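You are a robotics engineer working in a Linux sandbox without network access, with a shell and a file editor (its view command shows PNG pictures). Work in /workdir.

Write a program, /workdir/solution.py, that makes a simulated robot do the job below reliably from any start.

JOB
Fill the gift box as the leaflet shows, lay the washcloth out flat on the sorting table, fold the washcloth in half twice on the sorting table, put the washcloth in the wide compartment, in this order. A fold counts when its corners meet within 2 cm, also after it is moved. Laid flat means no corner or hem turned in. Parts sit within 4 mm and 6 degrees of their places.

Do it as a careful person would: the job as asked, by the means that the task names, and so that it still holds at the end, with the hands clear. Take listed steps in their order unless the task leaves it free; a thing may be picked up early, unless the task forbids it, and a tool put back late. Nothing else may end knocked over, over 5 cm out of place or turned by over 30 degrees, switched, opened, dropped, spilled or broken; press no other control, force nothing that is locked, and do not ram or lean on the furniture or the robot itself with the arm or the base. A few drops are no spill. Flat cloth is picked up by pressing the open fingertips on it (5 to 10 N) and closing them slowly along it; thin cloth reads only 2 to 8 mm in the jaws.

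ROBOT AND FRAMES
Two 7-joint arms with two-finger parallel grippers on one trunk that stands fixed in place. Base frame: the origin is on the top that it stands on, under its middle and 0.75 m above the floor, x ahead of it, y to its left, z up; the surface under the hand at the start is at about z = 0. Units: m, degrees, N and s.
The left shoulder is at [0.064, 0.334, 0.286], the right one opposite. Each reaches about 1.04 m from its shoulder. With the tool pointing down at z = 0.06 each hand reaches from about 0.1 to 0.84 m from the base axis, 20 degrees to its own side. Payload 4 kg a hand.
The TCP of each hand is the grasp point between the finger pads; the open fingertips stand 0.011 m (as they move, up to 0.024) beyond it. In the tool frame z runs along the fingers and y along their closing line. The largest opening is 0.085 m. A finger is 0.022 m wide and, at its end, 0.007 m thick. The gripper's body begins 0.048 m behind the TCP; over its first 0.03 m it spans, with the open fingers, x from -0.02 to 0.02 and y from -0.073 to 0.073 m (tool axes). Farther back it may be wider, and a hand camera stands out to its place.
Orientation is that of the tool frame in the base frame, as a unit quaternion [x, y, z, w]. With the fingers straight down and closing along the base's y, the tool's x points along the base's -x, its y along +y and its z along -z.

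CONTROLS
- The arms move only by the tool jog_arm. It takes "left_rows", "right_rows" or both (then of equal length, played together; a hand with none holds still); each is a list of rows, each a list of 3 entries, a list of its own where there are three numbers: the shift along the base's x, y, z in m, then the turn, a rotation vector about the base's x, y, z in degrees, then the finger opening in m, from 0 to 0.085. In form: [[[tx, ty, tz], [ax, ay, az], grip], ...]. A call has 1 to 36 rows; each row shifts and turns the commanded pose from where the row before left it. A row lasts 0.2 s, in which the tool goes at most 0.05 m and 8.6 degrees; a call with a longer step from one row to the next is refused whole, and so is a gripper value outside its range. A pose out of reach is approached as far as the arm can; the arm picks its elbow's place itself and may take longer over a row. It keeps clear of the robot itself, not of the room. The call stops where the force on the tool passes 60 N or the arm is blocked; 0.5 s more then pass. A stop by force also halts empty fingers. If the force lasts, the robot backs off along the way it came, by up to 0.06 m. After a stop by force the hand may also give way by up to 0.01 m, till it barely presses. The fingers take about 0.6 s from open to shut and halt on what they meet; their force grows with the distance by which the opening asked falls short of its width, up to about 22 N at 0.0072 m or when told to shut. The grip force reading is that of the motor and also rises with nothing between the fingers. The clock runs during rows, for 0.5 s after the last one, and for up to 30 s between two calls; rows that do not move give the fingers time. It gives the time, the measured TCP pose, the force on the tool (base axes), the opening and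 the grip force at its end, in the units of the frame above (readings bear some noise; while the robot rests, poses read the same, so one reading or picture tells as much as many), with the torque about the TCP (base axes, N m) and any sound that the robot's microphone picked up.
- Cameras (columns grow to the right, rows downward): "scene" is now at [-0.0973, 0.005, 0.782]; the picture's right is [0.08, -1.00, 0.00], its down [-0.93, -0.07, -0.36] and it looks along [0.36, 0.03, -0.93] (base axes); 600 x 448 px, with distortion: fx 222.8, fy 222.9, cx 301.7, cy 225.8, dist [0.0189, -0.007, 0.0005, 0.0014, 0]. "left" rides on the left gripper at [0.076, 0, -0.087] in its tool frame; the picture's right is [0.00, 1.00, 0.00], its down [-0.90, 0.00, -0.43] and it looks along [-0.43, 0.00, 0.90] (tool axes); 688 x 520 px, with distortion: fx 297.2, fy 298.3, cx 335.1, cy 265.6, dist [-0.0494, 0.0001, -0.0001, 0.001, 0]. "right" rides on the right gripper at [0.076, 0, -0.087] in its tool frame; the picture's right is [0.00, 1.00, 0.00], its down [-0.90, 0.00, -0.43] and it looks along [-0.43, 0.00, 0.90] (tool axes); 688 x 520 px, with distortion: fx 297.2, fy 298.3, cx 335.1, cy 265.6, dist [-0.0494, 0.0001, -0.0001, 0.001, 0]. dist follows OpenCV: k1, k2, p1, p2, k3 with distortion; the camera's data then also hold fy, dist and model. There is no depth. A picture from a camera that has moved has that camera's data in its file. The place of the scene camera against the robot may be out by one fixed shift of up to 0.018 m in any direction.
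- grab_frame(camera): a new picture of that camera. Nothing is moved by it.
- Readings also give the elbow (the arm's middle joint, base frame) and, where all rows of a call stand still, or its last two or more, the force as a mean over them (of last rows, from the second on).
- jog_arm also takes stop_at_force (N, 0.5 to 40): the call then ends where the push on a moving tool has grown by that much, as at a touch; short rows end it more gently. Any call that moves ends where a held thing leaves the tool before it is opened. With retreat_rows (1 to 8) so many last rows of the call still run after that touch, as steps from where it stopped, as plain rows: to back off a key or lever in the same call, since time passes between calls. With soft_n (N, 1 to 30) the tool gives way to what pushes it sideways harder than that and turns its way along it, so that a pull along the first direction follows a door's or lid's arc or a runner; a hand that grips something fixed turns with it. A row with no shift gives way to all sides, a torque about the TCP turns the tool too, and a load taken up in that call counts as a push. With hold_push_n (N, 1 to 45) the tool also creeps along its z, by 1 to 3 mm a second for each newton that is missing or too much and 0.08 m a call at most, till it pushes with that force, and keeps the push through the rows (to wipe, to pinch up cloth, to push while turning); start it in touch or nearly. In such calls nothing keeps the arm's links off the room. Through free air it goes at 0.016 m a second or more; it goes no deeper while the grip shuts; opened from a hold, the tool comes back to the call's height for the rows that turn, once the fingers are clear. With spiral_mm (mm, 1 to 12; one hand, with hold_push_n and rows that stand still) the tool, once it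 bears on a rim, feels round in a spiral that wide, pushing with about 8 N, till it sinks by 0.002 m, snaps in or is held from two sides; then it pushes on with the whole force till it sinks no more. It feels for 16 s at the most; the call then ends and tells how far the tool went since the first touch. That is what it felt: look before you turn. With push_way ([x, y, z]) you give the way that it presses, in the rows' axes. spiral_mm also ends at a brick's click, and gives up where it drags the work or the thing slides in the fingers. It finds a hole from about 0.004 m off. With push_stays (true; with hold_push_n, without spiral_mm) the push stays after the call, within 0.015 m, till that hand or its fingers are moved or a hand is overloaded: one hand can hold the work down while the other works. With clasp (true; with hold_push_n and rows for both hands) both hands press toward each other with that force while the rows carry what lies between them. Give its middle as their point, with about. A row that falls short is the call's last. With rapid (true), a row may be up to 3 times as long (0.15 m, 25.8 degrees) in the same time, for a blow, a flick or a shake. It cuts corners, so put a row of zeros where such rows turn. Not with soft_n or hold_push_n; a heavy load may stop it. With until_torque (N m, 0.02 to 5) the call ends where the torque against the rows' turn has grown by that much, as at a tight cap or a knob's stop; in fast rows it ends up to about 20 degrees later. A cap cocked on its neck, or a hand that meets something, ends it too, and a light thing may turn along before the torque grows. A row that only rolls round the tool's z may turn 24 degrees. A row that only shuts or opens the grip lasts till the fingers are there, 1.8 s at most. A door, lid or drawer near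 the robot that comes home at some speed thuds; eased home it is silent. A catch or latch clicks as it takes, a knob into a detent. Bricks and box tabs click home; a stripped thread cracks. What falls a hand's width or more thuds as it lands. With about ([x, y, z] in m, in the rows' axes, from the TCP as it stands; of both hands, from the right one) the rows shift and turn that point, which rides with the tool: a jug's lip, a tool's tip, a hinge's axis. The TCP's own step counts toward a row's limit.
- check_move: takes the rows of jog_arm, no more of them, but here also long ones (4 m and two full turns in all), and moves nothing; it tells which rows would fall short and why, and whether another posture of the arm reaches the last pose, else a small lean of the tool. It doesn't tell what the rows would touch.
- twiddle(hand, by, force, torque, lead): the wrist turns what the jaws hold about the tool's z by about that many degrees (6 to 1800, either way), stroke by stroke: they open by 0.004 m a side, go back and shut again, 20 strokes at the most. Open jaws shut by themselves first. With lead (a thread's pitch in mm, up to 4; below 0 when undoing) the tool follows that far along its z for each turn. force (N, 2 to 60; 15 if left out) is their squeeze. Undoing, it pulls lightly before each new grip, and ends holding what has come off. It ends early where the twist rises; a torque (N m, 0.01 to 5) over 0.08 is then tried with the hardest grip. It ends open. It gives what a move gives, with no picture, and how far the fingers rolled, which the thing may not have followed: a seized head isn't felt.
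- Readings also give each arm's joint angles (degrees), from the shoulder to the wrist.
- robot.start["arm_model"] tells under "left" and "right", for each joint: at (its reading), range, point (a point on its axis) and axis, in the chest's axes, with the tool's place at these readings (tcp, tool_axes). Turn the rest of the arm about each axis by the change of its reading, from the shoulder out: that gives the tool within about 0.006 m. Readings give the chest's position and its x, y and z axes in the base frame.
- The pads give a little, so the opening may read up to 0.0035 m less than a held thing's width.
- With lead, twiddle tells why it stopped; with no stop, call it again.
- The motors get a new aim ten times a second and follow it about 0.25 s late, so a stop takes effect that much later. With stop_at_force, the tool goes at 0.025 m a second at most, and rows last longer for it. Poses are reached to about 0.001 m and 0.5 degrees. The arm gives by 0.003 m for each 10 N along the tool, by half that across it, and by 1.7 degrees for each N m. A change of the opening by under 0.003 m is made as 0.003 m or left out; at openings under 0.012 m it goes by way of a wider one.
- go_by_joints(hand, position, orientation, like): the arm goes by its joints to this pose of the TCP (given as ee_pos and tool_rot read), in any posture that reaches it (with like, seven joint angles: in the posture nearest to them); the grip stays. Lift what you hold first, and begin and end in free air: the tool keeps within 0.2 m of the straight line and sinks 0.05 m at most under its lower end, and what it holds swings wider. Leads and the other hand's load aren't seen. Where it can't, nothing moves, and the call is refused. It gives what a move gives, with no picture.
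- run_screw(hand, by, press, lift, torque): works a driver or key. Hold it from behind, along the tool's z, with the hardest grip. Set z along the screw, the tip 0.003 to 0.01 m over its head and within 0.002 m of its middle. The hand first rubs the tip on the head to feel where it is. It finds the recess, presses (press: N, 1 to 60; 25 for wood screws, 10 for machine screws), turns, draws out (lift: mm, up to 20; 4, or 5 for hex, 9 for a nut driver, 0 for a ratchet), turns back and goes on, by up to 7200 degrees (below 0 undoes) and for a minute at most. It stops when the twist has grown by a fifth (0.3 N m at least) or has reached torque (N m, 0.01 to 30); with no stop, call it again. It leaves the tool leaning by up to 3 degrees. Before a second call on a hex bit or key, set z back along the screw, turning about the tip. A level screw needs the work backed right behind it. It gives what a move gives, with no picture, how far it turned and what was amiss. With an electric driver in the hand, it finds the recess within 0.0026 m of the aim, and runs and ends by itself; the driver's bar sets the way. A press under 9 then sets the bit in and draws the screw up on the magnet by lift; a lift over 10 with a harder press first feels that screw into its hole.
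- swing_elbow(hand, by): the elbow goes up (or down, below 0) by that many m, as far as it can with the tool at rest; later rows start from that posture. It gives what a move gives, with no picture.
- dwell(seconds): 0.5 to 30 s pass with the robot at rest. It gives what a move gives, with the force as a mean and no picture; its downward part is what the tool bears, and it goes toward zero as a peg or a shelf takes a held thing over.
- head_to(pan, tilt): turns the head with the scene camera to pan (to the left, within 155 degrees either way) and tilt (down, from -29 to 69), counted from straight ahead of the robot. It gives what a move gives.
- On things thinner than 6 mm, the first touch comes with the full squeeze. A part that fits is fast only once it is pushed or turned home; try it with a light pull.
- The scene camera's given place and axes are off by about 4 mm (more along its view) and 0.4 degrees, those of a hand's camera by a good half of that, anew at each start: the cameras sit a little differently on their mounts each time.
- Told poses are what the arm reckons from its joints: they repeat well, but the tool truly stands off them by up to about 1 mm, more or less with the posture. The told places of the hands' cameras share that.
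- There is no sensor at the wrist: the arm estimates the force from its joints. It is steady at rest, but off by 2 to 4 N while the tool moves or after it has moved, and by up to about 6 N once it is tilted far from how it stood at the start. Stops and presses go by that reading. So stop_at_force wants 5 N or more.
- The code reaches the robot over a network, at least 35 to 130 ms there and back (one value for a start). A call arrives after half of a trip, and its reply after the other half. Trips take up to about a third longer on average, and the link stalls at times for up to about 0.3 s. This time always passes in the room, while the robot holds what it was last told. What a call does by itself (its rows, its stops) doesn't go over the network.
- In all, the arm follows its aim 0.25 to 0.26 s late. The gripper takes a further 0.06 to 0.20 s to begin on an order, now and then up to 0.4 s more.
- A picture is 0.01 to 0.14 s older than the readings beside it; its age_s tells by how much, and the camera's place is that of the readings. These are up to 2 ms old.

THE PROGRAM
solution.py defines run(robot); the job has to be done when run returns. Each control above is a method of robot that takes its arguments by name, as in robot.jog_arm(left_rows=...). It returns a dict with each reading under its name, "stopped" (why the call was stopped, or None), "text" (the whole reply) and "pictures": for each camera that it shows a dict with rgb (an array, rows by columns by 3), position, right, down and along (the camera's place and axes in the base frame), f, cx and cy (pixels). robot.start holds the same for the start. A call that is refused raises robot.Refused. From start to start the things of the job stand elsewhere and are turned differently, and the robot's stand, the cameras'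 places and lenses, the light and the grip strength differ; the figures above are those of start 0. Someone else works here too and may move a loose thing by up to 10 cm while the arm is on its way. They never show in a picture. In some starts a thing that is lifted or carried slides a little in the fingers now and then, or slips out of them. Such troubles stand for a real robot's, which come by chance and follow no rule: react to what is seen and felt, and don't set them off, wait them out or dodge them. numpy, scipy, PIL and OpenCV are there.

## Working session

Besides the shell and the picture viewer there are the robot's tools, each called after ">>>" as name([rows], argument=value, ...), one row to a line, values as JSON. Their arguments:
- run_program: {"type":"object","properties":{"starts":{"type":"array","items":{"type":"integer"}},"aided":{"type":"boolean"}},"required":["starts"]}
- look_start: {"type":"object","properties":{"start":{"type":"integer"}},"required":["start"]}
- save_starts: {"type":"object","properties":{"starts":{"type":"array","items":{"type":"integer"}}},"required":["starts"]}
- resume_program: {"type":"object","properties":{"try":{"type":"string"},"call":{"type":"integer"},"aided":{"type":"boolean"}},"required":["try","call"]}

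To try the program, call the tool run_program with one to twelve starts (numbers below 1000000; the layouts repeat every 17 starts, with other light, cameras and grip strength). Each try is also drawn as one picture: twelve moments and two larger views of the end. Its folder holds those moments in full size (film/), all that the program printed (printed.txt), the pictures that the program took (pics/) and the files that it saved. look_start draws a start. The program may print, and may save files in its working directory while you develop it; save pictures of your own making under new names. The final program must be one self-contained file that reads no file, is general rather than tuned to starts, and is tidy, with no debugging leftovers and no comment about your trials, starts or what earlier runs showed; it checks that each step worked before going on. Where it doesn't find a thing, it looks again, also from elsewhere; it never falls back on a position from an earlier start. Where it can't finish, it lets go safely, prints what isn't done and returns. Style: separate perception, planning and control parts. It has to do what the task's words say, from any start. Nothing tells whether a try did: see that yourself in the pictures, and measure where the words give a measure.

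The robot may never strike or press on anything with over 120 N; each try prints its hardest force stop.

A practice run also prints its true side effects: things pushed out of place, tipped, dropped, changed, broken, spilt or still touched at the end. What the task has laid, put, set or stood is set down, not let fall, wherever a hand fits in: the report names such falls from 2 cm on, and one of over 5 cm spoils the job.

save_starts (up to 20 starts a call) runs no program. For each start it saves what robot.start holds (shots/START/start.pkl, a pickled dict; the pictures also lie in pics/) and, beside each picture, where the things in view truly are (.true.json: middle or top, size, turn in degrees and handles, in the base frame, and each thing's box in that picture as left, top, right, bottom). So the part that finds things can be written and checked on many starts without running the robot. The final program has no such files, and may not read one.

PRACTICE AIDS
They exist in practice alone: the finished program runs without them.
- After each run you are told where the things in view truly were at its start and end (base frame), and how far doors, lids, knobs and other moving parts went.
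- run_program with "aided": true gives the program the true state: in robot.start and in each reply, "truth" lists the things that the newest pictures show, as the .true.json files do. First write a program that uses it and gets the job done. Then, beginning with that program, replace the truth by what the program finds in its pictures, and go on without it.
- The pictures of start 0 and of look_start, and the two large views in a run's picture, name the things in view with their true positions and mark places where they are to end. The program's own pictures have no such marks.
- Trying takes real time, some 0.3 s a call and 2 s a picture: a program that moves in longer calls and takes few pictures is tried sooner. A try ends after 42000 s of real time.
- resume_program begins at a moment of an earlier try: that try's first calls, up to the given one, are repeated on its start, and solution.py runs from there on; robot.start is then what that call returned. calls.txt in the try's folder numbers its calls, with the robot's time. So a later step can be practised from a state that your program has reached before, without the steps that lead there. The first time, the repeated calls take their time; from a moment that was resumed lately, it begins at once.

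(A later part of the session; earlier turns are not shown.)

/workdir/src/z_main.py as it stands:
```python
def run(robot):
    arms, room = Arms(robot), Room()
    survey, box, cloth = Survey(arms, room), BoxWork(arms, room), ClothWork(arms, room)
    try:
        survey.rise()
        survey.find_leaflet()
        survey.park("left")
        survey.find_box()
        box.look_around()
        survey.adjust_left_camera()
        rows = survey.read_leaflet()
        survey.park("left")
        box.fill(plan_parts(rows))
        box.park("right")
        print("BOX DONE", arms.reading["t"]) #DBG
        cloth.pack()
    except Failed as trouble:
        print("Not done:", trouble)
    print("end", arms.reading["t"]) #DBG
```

```bash
cd /workdir; sed -n '/BOX DONE/,$p' runs/044_start100/log.txt | cut -c1-330; ls runs/044_start100/o*.jpg | wc -l
```

```text
[68] BOX DONE 289.5
[68]   strip [0.217, -0.033, 0.0] [0.031 0.02  0.024]
[68] lane [0.361, 0.106, 0.0] -6 spread [0.242, 0.007, 0.0] 0.05769605469504313
[69] survey t 293.4 area 0.29 flat False ('open 0.29 top 0.063', [[0.215, -0.062, 0.003], [0.11, -0.006, 0.006], [0.124, -0.121, 0.032], [0.242, -0.134, 0.003]])
[70]   pinched left z 0.0075 op 0.0043 gf 31.9 lean [0. 0. 0.] c2:27mm
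[71]  trail length 0.300 held c2:31mm end c0:1mm flaw 0.3
[72]   pinched left z 0.0050 op 0.0019 gf 31.8 lean [ 0. -0.  0.] c0:26mm
[72]    jog left t 337.1 [0.169, -0.049, 0.159] goal [0.104, -0.102, 0.059] yaw 69/64 F [-0.6  0.8  0.2] op 0.0 stopped in row 14 (left hand): the held thing left the tool; the commanded pose is now the measured one
[72] Flattening starts over: stopped in row 14 (left hand): the held thing left the tool; the commanded pose is now the measured one
[73] survey t 342.4 area 0.46 flat False ('open 0.45 top 0.031', [[0.109, -0.058, 0.015], [0.357, 0.021, 0.017], [0.322, 0.06, 0.003], [0.244, 0.04, 0.003]])
[74]   pinched left z 0.0084 op 0.006 gf 7.7 lean [-0.  0.  0.] c2:59mm
[75]  trail length 0.242 held c2:60mm end c0:1mm flaw 0.6
[76]   pinched left z 0.0106 op 0.0048 gf 31.6 lean [-0.  0.  0.] c0:29mm
[77]  trail length 0.198 held c0:59mm end c3:2mm flaw 0.6
[78]   pinched left z 0.0089 op 0.0048 gf 6.3 lean [ 0. -0.  0.] c2:21mm
[79]  trail length 0.295 held c3:5mm end c1:28mm flaw 0.4
[80]   pinched right z 0.0080 op 0.006 gf 7.2 lean [ 0. -0.  0.] c1:21mm
[81]    apex [0.314, 0.054, 0.004] len 0.248 ang 109 flaw 1.1 c1:112mm
[82]   pinched right z 0.0055 op 0.0067 gf 5.7 lean [-9.  5.  0.] c1:99mm
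[82]  felt 0.2824 {'left': np.float64(135.05769605469504), 'right': np.float64(135.05769605469507)} False
[82]  felt 0.2830 {'left': np.float64(-44.94230394530496), 'right': np.float64(135.05769605469507)} False
[82] Flattening starts over: the hands do not hold the ends of one hem
[83] survey t 466.0 area 0.40 flat False ('open 0.40 top 0.052', [[0.32, 0.051, 0.003], [0.381, -0.006, 0.01], [0.215, -0.038, 0.008], [0.093, 0.044, 0.007]])
[84]   pinched left z 0.0066 op 0.0024 gf 31.8 lean [-5. -1.  0.] c3:30mm
[85]  trail length 0.357 held c3:3mm end c1:1mm flaw 0.5
[86]   pinched right z 0.0046 op 0.0053 gf 6.3 lean [-0.  0.  0.] c1:25mm
[87] Flattening starts over: no corner of the cloth is in sight
[88] survey t 512.4 area 0.65 flat False ('open 0.64 top 0.025', [[0.236, 0.027, 0.009], [0.433, -0.031, 0.009], [0.247, 0.044, 0.003], [0.067, -0.054, 0.007]])
[89]   pinched left z 0.0053 op 0.0053 gf 4.8 lean [3. 4. 0.] c3:27mm
[90]  trail length 0.363 held c3:3mm end c1:0mm flaw 0.4
[91]   pinched right z 0.0047 op 0.0043 gf 5.7 lean [ 0. -0.  0.] c1:26mm
[92]    apex [0.273, 0.106, 0.004] len 0.258 ang 125 flaw 1.8 c0:66mm
[93]   pinched right z 0.0069 op 0.0053 gf 4.7 lean [ 0. -0.  0.] c0:37mm
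[93]  felt 0.2769 {'left': np.float64(135.05769605469504), 'right': np.float64(135.05769605469507)} True
[93]  felt 0.2663 {'left': np.float64(-44.94230394530496), 'right': np.float64(135.05769605469507)} True
[93] Flattening starts over: the hands do not hold the ends of one hem
[94] survey t 586.5 area 0.50 flat False ('open 0.50 top 0.059', [[0.359, 0.08, 0.003], [0.416, 0.006, 0.009], [0.164, 0.086, 0.003], [0.098, 0.06, 0.007]])
[95]   pinched left z 0.0077 op 0.0036 gf 31.3 lean [0. 0. 0.] c3:100mm
[96]  trail length 0.256 held c3:83mm end c0:1mm flaw 0.3
[97]   pinched left z 0.0052 op 0.0024 gf 31.9 lean [ 0. -0.  0.] c0:25mm
[98]  trail length 0.321 held c0:2mm end c2:1mm flaw 0.2
[99]   pinched right z 0.0068 op 0.0 gf 25.7 lean [ 0. -0.  0.] c2:27mm
[99] Flattening starts over: the cloth slipped out of the fingers
[99]    jog right t 648.2 [0.612, -0.245, 0.246] goal [0.672, -0.318, 0.28] yaw 132/135 F [-0.4 -0.3 -1. ] op 0.0852 the right arm fell short
[99]      ['right hand out of reach, approached as far as the arm can: row 10 (row 10: joint 1 at its end (1 is at the shoulder); short by 0.013 m and 1.0 degrees)']
[99] Flattening starts over: the right arm fell short
[99]    jog right t 652.3 [0.613, -0.245, 0.247] goal [0.672, -0.318, 0.28] yaw 132/135 F [-1.1  0.4  0.6] op 0.0847 the right arm fell short
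[99]      ['right hand out of reach, approached as far as the arm can: row 1 (row 1: joint 1 at its end (1 is at the shoulder); short by 0.032 m and 1.0 degrees)']
[99] Flattening starts over: the right arm fell short
[99]    jog right t 656.8 [0.615, -0.246, 0.249] goal [0.672, -0.318, 0.28] yaw 132/135 F [-0.5  0.5  0. ] op 0.0852 the right arm fell short
[99]      ['right hand out of reach, approached as far as the arm can: row 1 (row 1: joint 1 at its end (1 is at the shoulder); short by 0.031 m and 1.0 degrees)']
[99] Flattening starts over: the right arm fell short
[99]    jog right t 661.0 [0.616, -0.247, 0.25] goal [0.672, -0.318, 0.28] yaw 133/135 F [-0.4 -0.1 -0.3] op 0.0852 the right arm fell short
[99]      ['right hand out of reach, approached as far as the arm can: row 1 (row 1: joint 1 at its end (1 is at the shoulder); short by 0.031 m and 1.0 degrees)']
[99] Flattening starts over: the right arm fell short
[99]    jog right t 665.6 [0.616, -0.248, 0.251] goal [0.672, -0.318, 0.28] yaw 132/135 F [ 0.   0.2 -0.4] op 0.0852 the right arm fell short
[99]      ['right hand out of reach, approached as far as the arm can: row 1 (row 1: joint 1 at its end (1 is at the shoulder); short by 0.031 m and 1.0 degrees)']
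[99] Flattening starts over: the right arm fell short
[99] Not done: the washcloth did not come to lie flat
[99] end 668.5
31
```

```bash
cd /workdir; cat dev/mont.py; ls runs/044_start100/o*.jpg | tr '\n' ' '; python3 dev/mont.py tmp/m1.jpg 4 0.62 runs/044_start100/o0{69,70,71,72,73,74,75,76,77,78,79,80}.jpg;  python3 dev/mont.py tmp/m2.jpg 4 0.62 runs/044_start100/o0{81,82,83,84,85,86,87,88,89,90,91,92}.jpg
```

```text
import sys, cv2, numpy as np
def mont(files, out, cols=3, scale=1.0, labels=None):
    ims=[cv2.imread(f) if isinstance(f,str) else f for f in files]
    h=max(i.shape[0] for i in ims); w=max(i.shape[1] for i in ims)
    rows=(len(ims)+cols-1)//cols
    M=np.zeros((rows*h,cols*w,3),np.uint8)
    for k,i in enumerate(ims):
        i=i.copy()
        lab=labels[k] if labels else (files[k][-40:] if isinstance(files[k],str) else str(k))
        cv2.putText(i,lab,(4,14),cv2.FONT_HERSHEY_SIMPLEX,0.45,(0,255,255),1)
        M[k//cols*h:k//cols*h+i.shape[0],k%cols*w:k%cols*w+i.shape[1]]=i
    if scale!=1: M=cv2.resize(M,None,fx=scale,fy=scale,interpolation=cv2.INTER_AREA if scale<1 else cv2.INTER_CUBIC)
    cv2.imwrite(out,M)
if __name__=='__main__':
    mont(sys.argv[4:],sys.argv[1],int(sys.argv[2]),float(sys.argv[3]))
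runs/044_start100/o069.jpg runs/044_start100/o070.jpg runs/044_start100/o071.jpg runs/044_start100/o072.jpg runs/044_start100/o073.jpg runs/044_start100/o074.jpg runs/044_start100/o075.jpg runs/044_start100/o076.jpg runs/044_start100/o077.jpg runs/044_start100/o078.jpg runs/044_start100/o079.jpg runs/044_start100/o080.jpg runs/044_start100/o081.jpg runs/044_start100/o082.jpg runs/044_start100/o083.jpg runs/044_start100/o084.jpg runs/044_start100/o085.jpg runs/044_start100/o086.jpg runs/044_start100/o087.jpg runs/044_start100/o088.jpg runs/044_start100/o089.jpg runs/044_start100/o090.jpg runs/044_start100/o091.jpg runs/044_start100/o092.jpg runs/044_start100/o093.jpg runs/044_start100/o094.jpg runs/044_start100/o095.jpg runs/044_start100/o096.jpg runs/044_start100/o097.jpg runs/044_start100/o098.jpg runs/044_start100/o099.jpg 
```

View /workdir/tmp/m1.jpg

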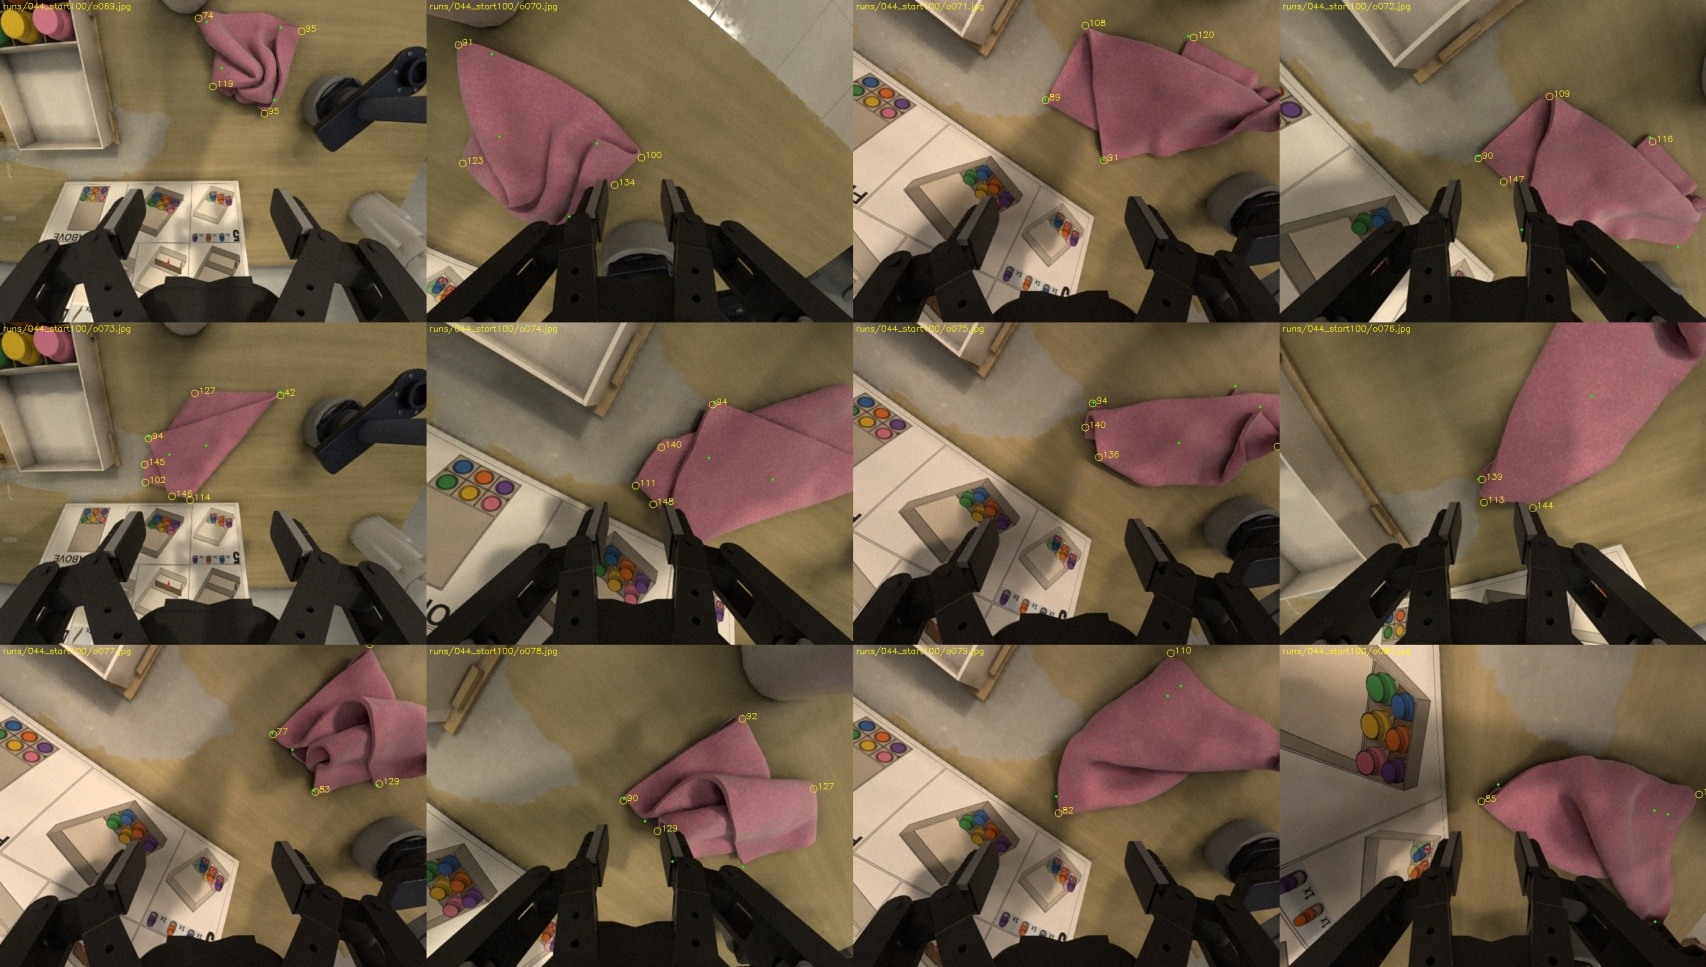

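View /workdir/tmp/m2.jpg

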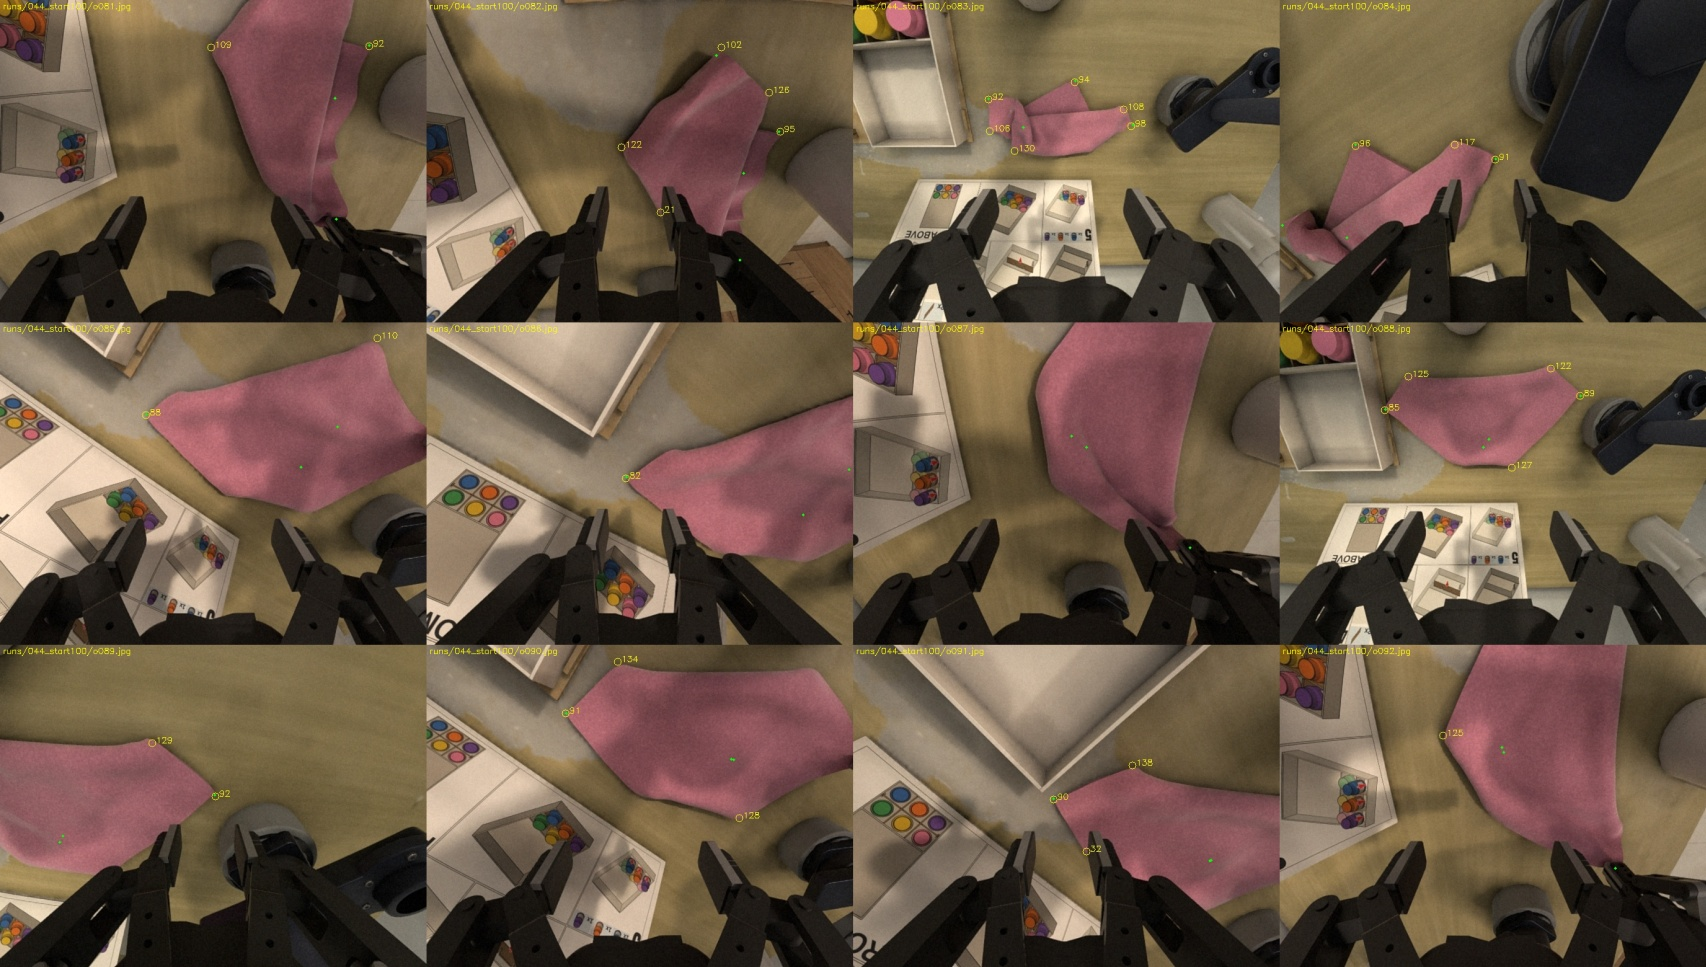

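```bash
cd /workdir; for d in runs/04[345]_*; do echo "$d $(stat -c %y $d/v001.png 2>/dev/null | cut -c12-19) $(stat -c %y $d/log.txt | cut -c12-19) $(tail -1 $d/calls.txt | cut -c1-40)"; done; ls runs; ls runs/044_start100 | grep -v -E "^(v|o|h)[0-9]"; nproc; free -g
```

```text
runs/043_start0 00:39:06 00:44:07 162 238.2 s jog_arm
runs/043_start3 00:39:06 00:45:26 191 301.5 s grab_frame
runs/044_start100 02:15:03 02:36:46 386 668.5 s jog_arm
runs/044_start101 02:15:03 02:16:56 71 108.0 s grab_frame
runs/044_start102 02:15:03 02:20:12 217 306.1 s grab_frame
runs/045_start103 02:46:04 02:51:41 222 330.8 s grab_frame
runs/045_start104 02:45:53 02:50:59 198 289.3 s grab_frame
runs/045_start105 02:46:05 02:51:26 200 306.8 s grab_frame
runs/045_start106 02:45:51 02:52:00 227 366.6 s grab_frame
runs/045_start107 02:46:06 02:51:19 198 317.4 s grab_frame
runs/045_start108  02:45:47 1 1.5 s jog_arm
runs/045_start109 02:45:53 02:51:09 204 299.3 s grab_frame
runs/045_start110 02:46:04 02:51:48 215 339.5 s grab_frame
runs/045_start111 02:45:53 02:51:02 198 292.3 s grab_frame
runs/045_start112 02:45:52 02:51:40 211 337.5 s grab_frame
002_start1
003_start1
004_start1
005_start1
006_start1
007_start1
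008_start1
009_start7
010_start7
011_start1
012_start1
013_start1
014_start1
015_start1
016_start1
017_start1
018_start1
019_start1
020_start1
021_start1
022_start0
022_start1
023_start0
024_start0
025_start7
026_start0
026_start3
027_start0
028_start0
028_start2
029_start2
030_start0
031_start1
032_start0
033_start0
034_start0
034_start3
035_start0
036_start0
037_start0
038_start0
039_start0
039_start27
039_start3
039_start48
039_start67
039_start77
040_start0
041_start0
042_start0
043_start0
043_start3
044_start100
044_start101
044_start102
045_start103
045_start104
045_start105
045_start106
045_start107
045_start108
045_start109
045_start110
045_start111
045_start112
calls.txt
film
film.png
log.txt
pics
printed.txt
solution.py
2
               total        used        free      shared  buff/cache   available
Mem:               3           0           3           0           0           3
Swap:              0           0           0
```

```bash
cd /workdir; cat dev/mock.py | head -80; cat dev/layouts.py | head -40; cat dev/build.py dev/sub.py; cat tmp/ed.py | head -20
```

```text
"""kinematic stand-in that only catches python slips"""
import pickle, numpy as np, cv2, sys, os, json, glob
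from scipy.spatial.transform import Rotation as Rot
sys.path[:0]=['/workdir','/workdir/dev']
import solution as S
from layouts import truth
class Mock:
    class Refused(Exception): pass
    def __init__(s,n):
        s.start=pickle.load(open(f'/workdir/shots/{n}/start.pkl','rb')); s.start['truth']=[t for v in truth(n).values() for t in v]
        s.p={h:np.array(s.start[h+'_ee_pos']) for h in S.HANDS}; s.R={h:Rot.from_quat(s.start[h+'_tool_rot']) for h in S.HANDS}; s.g=dict(left=.085,right=.085); s.t=0
        s.poly=[S.P(*q) for q in ((.12,-.08),(.22,-.1),(.27,0),(.15,.04))]
    def read(s,stopped=None):
        r=dict(t=round(s.t,1),stopped=stopped,text='')
        for h in S.HANDS: r.update({h+'_ee_pos':s.p[h].tolist(),h+'_tool_rot':s.R[h].as_quat().tolist(),h+'_opening':max(s.g[h],0.003),h+'_ft_force':[0,0,0],h+'_grip_force':20})
        return r
    def jog_arm(s,stop_at_force=None,**kw):
        s.t+=.5
        for h in S.HANDS:
            rows=kw.get(h+'_rows') or []; assert len(rows)<=36
            for d,w,g in rows:
                assert np.linalg.norm(d)<=.05 and np.linalg.norm(w)<=8.6 and 0<=g<=.085,(d,w,g)
                s.p[h]=s.p[h]+d; s.R[h]=Rot.from_rotvec(w,degrees=True)*s.R[h]; s.g[h]=g
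        s.t+=.2*max(len(kw.get(h+'_rows') or []) for h in S.HANDS)
        if hasattr(s,'hook'): s.hook(s)
        return s.read('force has grown' if stop_at_force else None)
    def dwell(s,seconds): s.t+=seconds; return s.read()
    def head_to(s,**k): return s.read()
    def check_move(s,**k): return dict(text='every row is in reach')
    def grab_frame(s,camera):
        p=dict(s.start['pictures'][camera])
        if camera!='scene':
            R=s.R[camera].as_matrix(); p['position']=s.p[camera]+R@[.076,0,-.087]; p['right'],p['down'],p['along']=R@[0,1,0],R@[-.902,0,-.431],R@[-.431,0,.902]
        im=np.zeros_like(p['rgb']); im[:]=(150,130,80); v=S.View(p)
        q=np.concatenate([np.linspace(a,b,20) for a,b in zip(s.poly,s.poly[1:]+s.poly[:1])])+[0,0,.004]
        cv2.fillPoly(im,[v.project(q).round().astype(np.int32)],(200,120,150)); p['rgb']=im
        return dict(pictures={camera:p},text='')
def flat_hook(s):
    held=[h for h in S.HANDS if s.g[h]==0]
    if len(held)==1 and s.p[held[0]][2]<.07 and getattr(s,'high',0):
        h=held[0]; F=S.Frame(S.at_height(s.p[h],0),S.bearing(S.LANE+S.unit(0)*.1-s.p[h])); s.poly=[F.at(-.017,0),F.at(.235,-.08),F.at(.35,0),F.at(.235,.08)]; s.high=0
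        s.poly=[F.at(-.017,0),F.at(.24,-.06),F.at(.25,-.025),F.at(.35,0),F.at(.25,.025),F.at(.24,.06)]
    if len(held)==1 and s.p[held[0]][2]>.3: s.high=1
    if len(held)==2 and s.p['left'][2]>.2: s.two=1
    if len(held)==2 and s.p['left'][2]<.05 and getattr(s,'two',0):
        a,b=s.p['left'],s.p['right']; F=S.Frame(S.at_height((a+b)/2,0),S.bearing(b-a)); s.poly=[F.at(-.132,.012),F.at(-.132,-.252),F.at(.132,-.252),F.at(.132,.012)]; s.two=0
if __name__=='__main__':
    os.makedirs('/workdir/tmp/mock',exist_ok=True); os.chdir('/workdir/tmp/mock'); [os.remove(f) for f in glob.glob('*')]
    m=Mock(int(sys.argv[1])); m.hook=flat_hook; S.run(m); print(m.t); print(open('log.txt').read()[-3000:])
import json,glob,numpy as np,sys
sys.path.insert(0,'/workdir/dev')
from base0 import AB
def truth(s):
    T={}
    for f in sorted(glob.glob(f'/workdir/shots/{s}/pics/*.true.json')):
        j=json.load(open(f))
        for t in (j if isinstance(j,list) else j.get('things',j)):
            T.setdefault(t['name'],[])
            if not any(o.get('centre')==t.get('centre') for o in T[t['name']]): T[t['name']].append(t)
    return T
def layout(s):
    T=truth(s); L=T['gift leaflet'][0]; c=AB(L['centre']); ang=np.radians(L['yaw']+45)
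    u=np.array([np.cos(ang),np.sin(ang)]); n=np.array([-u[1],u[0]])
    f0=c[:2]-n*0.0965-u*0.21
    return dict(f0=f0,f1=f0+u*0.42,box=AB(T['gift box'][0]['centre'])[:2] if 'gift box' in T else np.array([0.528,-0.065]),cloth=AB(T['washcloth'][0]['centre'])[:2],T=T)
if __name__=='__main__':
  for s in range(17):
    l=layout(s); bx=l['box']
    print(s,'foot',l['f0'].round(3),l['f1'].round(3),'box wall a %.3f end b %.3f'%(bx[0]-0.089,bx[1]+0.1425),'cloth',l['cloth'].round(2))
"""build.py [final | runfile]: join src/*.py into solution.py"""
import sys,glob,re
mode=sys.argv[1] if len(sys.argv)>1 else 'dev'
out=''
for f in sorted(glob.glob('/workdir/src/*.py')):
    n=f.split('/')[-1]
    if n.startswith('y_') and mode=='final': continue
    if n.startswith('z_') and mode not in('final','dev'): continue
    out+=open(f).read()
if mode=='final': out=''.join(l for l in out.splitlines(True) if '#DBG' not in l)
elif mode=='-': out+=sys.stdin.read()
elif mode!='dev': out+=open(mode).read()
open(sys.argv[2] if len(sys.argv)>2 else '/workdir/solution.py','w').write(out.rstrip('\n')+'\n')
compile(out,'solution.py','exec')
def sub(f,a,b):
    f='/workdir/src/'+f; s=open(f).read(); assert s.count(a)==1,(f,s.count(a),a); open(f,'w').write(s.replace(a,b))
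def cut(f,a,b,new=''):
    f='/workdir/src/'+f; s=open(f).read(); i=s.index(a); j=s.index(b,i) if b else len(s); open(f,'w').write(s[:i]+new+s[j:])
import sys; sys.path.insert(0,'/workdir/dev')
from sub import *
cut('o_box_job.py','    # Where to look for parts','    def note_jars(','''    # Where to look for parts and with which yaw, in the box's frame. Strips are seen at a slant.
    JAR_VANTAGES = ((0.22, -0.02, 90), (0.25, 0.08, 270), (0.05, -0.05, 90), (0.35, -0.1, 90))
    STRIP_VANTAGES = ((0.21, 0.15, 270), (0.22, -0.1, 90), (0.1, 0.05, 180), (0.3, 0.05, 0))

    def __init__(self, arms, room):
        super().__init__(arms, room)
        self.placed = []

''')
sub('o_box_job.py','self.room.box.at(*self.VANTAGES[0])','self.room.box.at(0.22, -0.07)')
sub('o_box_job.py','''                if lid:
                    jars[colour] = lid''','''                if lid and lid_shows(view, colour, lid):
                    jars[colour] = lid''')
cut('o_box_job.py','    def look_around(','            print("  rough"','''    def look_around(self, vantage=JAR_VANTAGES[0]):
        """A picture of the parts from high above."""
        u, v, turn = vantage
        box = self.room.box
        view = self.look_at("right", box.at(u, v), 0.36, [box.yaw + turn, box.yaw + turn + 180])
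```

```bash
cd /workdir; python3 dev/mont.py tmp/m1.jpg 3 0.8 start0/pics/000_scene.png runs/044_start100/v001.png runs/044_start100/o098.jpg runs/044_start100/v002.png runs/044_start100/o094.jpg runs/044_start100/o096.jpg; python3 dev/layouts.py; ls runs/044_start100/film
```

```text
0 foot [0.121 0.108] [0.535 0.18 ] box wall a 0.439 end b 0.077 cloth [ 0.17 -0.05]
1 foot [0.172 0.187] [0.591 0.165] box wall a 0.439 end b 0.077 cloth [ 0.21 -0.  ]
2 foot [0.096 0.192] [0.502 0.083] box wall a 0.439 end b 0.027 cloth [ 0.14 -0.06]
3 foot [0.142 0.185] [0.557 0.119] box wall a 0.389 end b 0.028 cloth [ 0.1  -0.15]
4 foot [0.089 0.198] [0.496 0.097] box wall a 0.389 end b 0.028 cloth [ 0.12 -0.11]
5 foot [0.123 0.114] [0.525 0.236] box wall a 0.439 end b 0.077 cloth [0.19 0.02]
6 foot [0.158 0.122] [0.575 0.173] box wall a 0.439 end b 0.078 cloth [ 0.22 -0.03]
7 foot [0.216 0.163] [0.627 0.25 ] box wall a 0.439 end b 0.078 cloth [ 0.19 -0.04]
8 foot [0.139 0.113] [0.551 0.193] box wall a 0.439 end b 0.077 cloth [ 0.13 -0.08]
9 foot [0.087 0.157] [0.506 0.127] box wall a 0.439 end b 0.078 cloth [0.19 0.02]
10 foot [0.139 0.205] [0.548 0.11 ] box wall a 0.439 end b 0.078 cloth [0.17 0.02]
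11 foot [0.092 0.151] [0.511 0.181] box wall a 0.439 end b 0.077 cloth [ 0.16 -0.  ]
12 foot [0.093 0.183] [0.508 0.124] box wall a 0.439 end b 0.077 cloth [ 0.19 -0.01]
13 foot [0.09  0.136] [0.508 0.18 ] box wall a 0.439 end b 0.077 cloth [ 0.15 -0.07]
14 foot [0.169 0.183] [0.581 0.103] box wall a 0.439 end b 0.077 cloth [ 0.19 -0.02]
15 foot [0.168 0.179] [0.588 0.179] box wall a 0.439 end b 0.077 cloth [ 0.17 -0.06]
16 foot [0.09  0.213] [0.499 0.118] box wall a 0.439 end b 0.077 cloth [ 0.19 -0.01]
00_0s.png
01_28s.png
02_65s.png
03_88s.png
04_116s.png
05_157s.png
06_219s.png
07_276s.png
08_344s.png
09_430s.png
10_598s.png
11_669s.png
```

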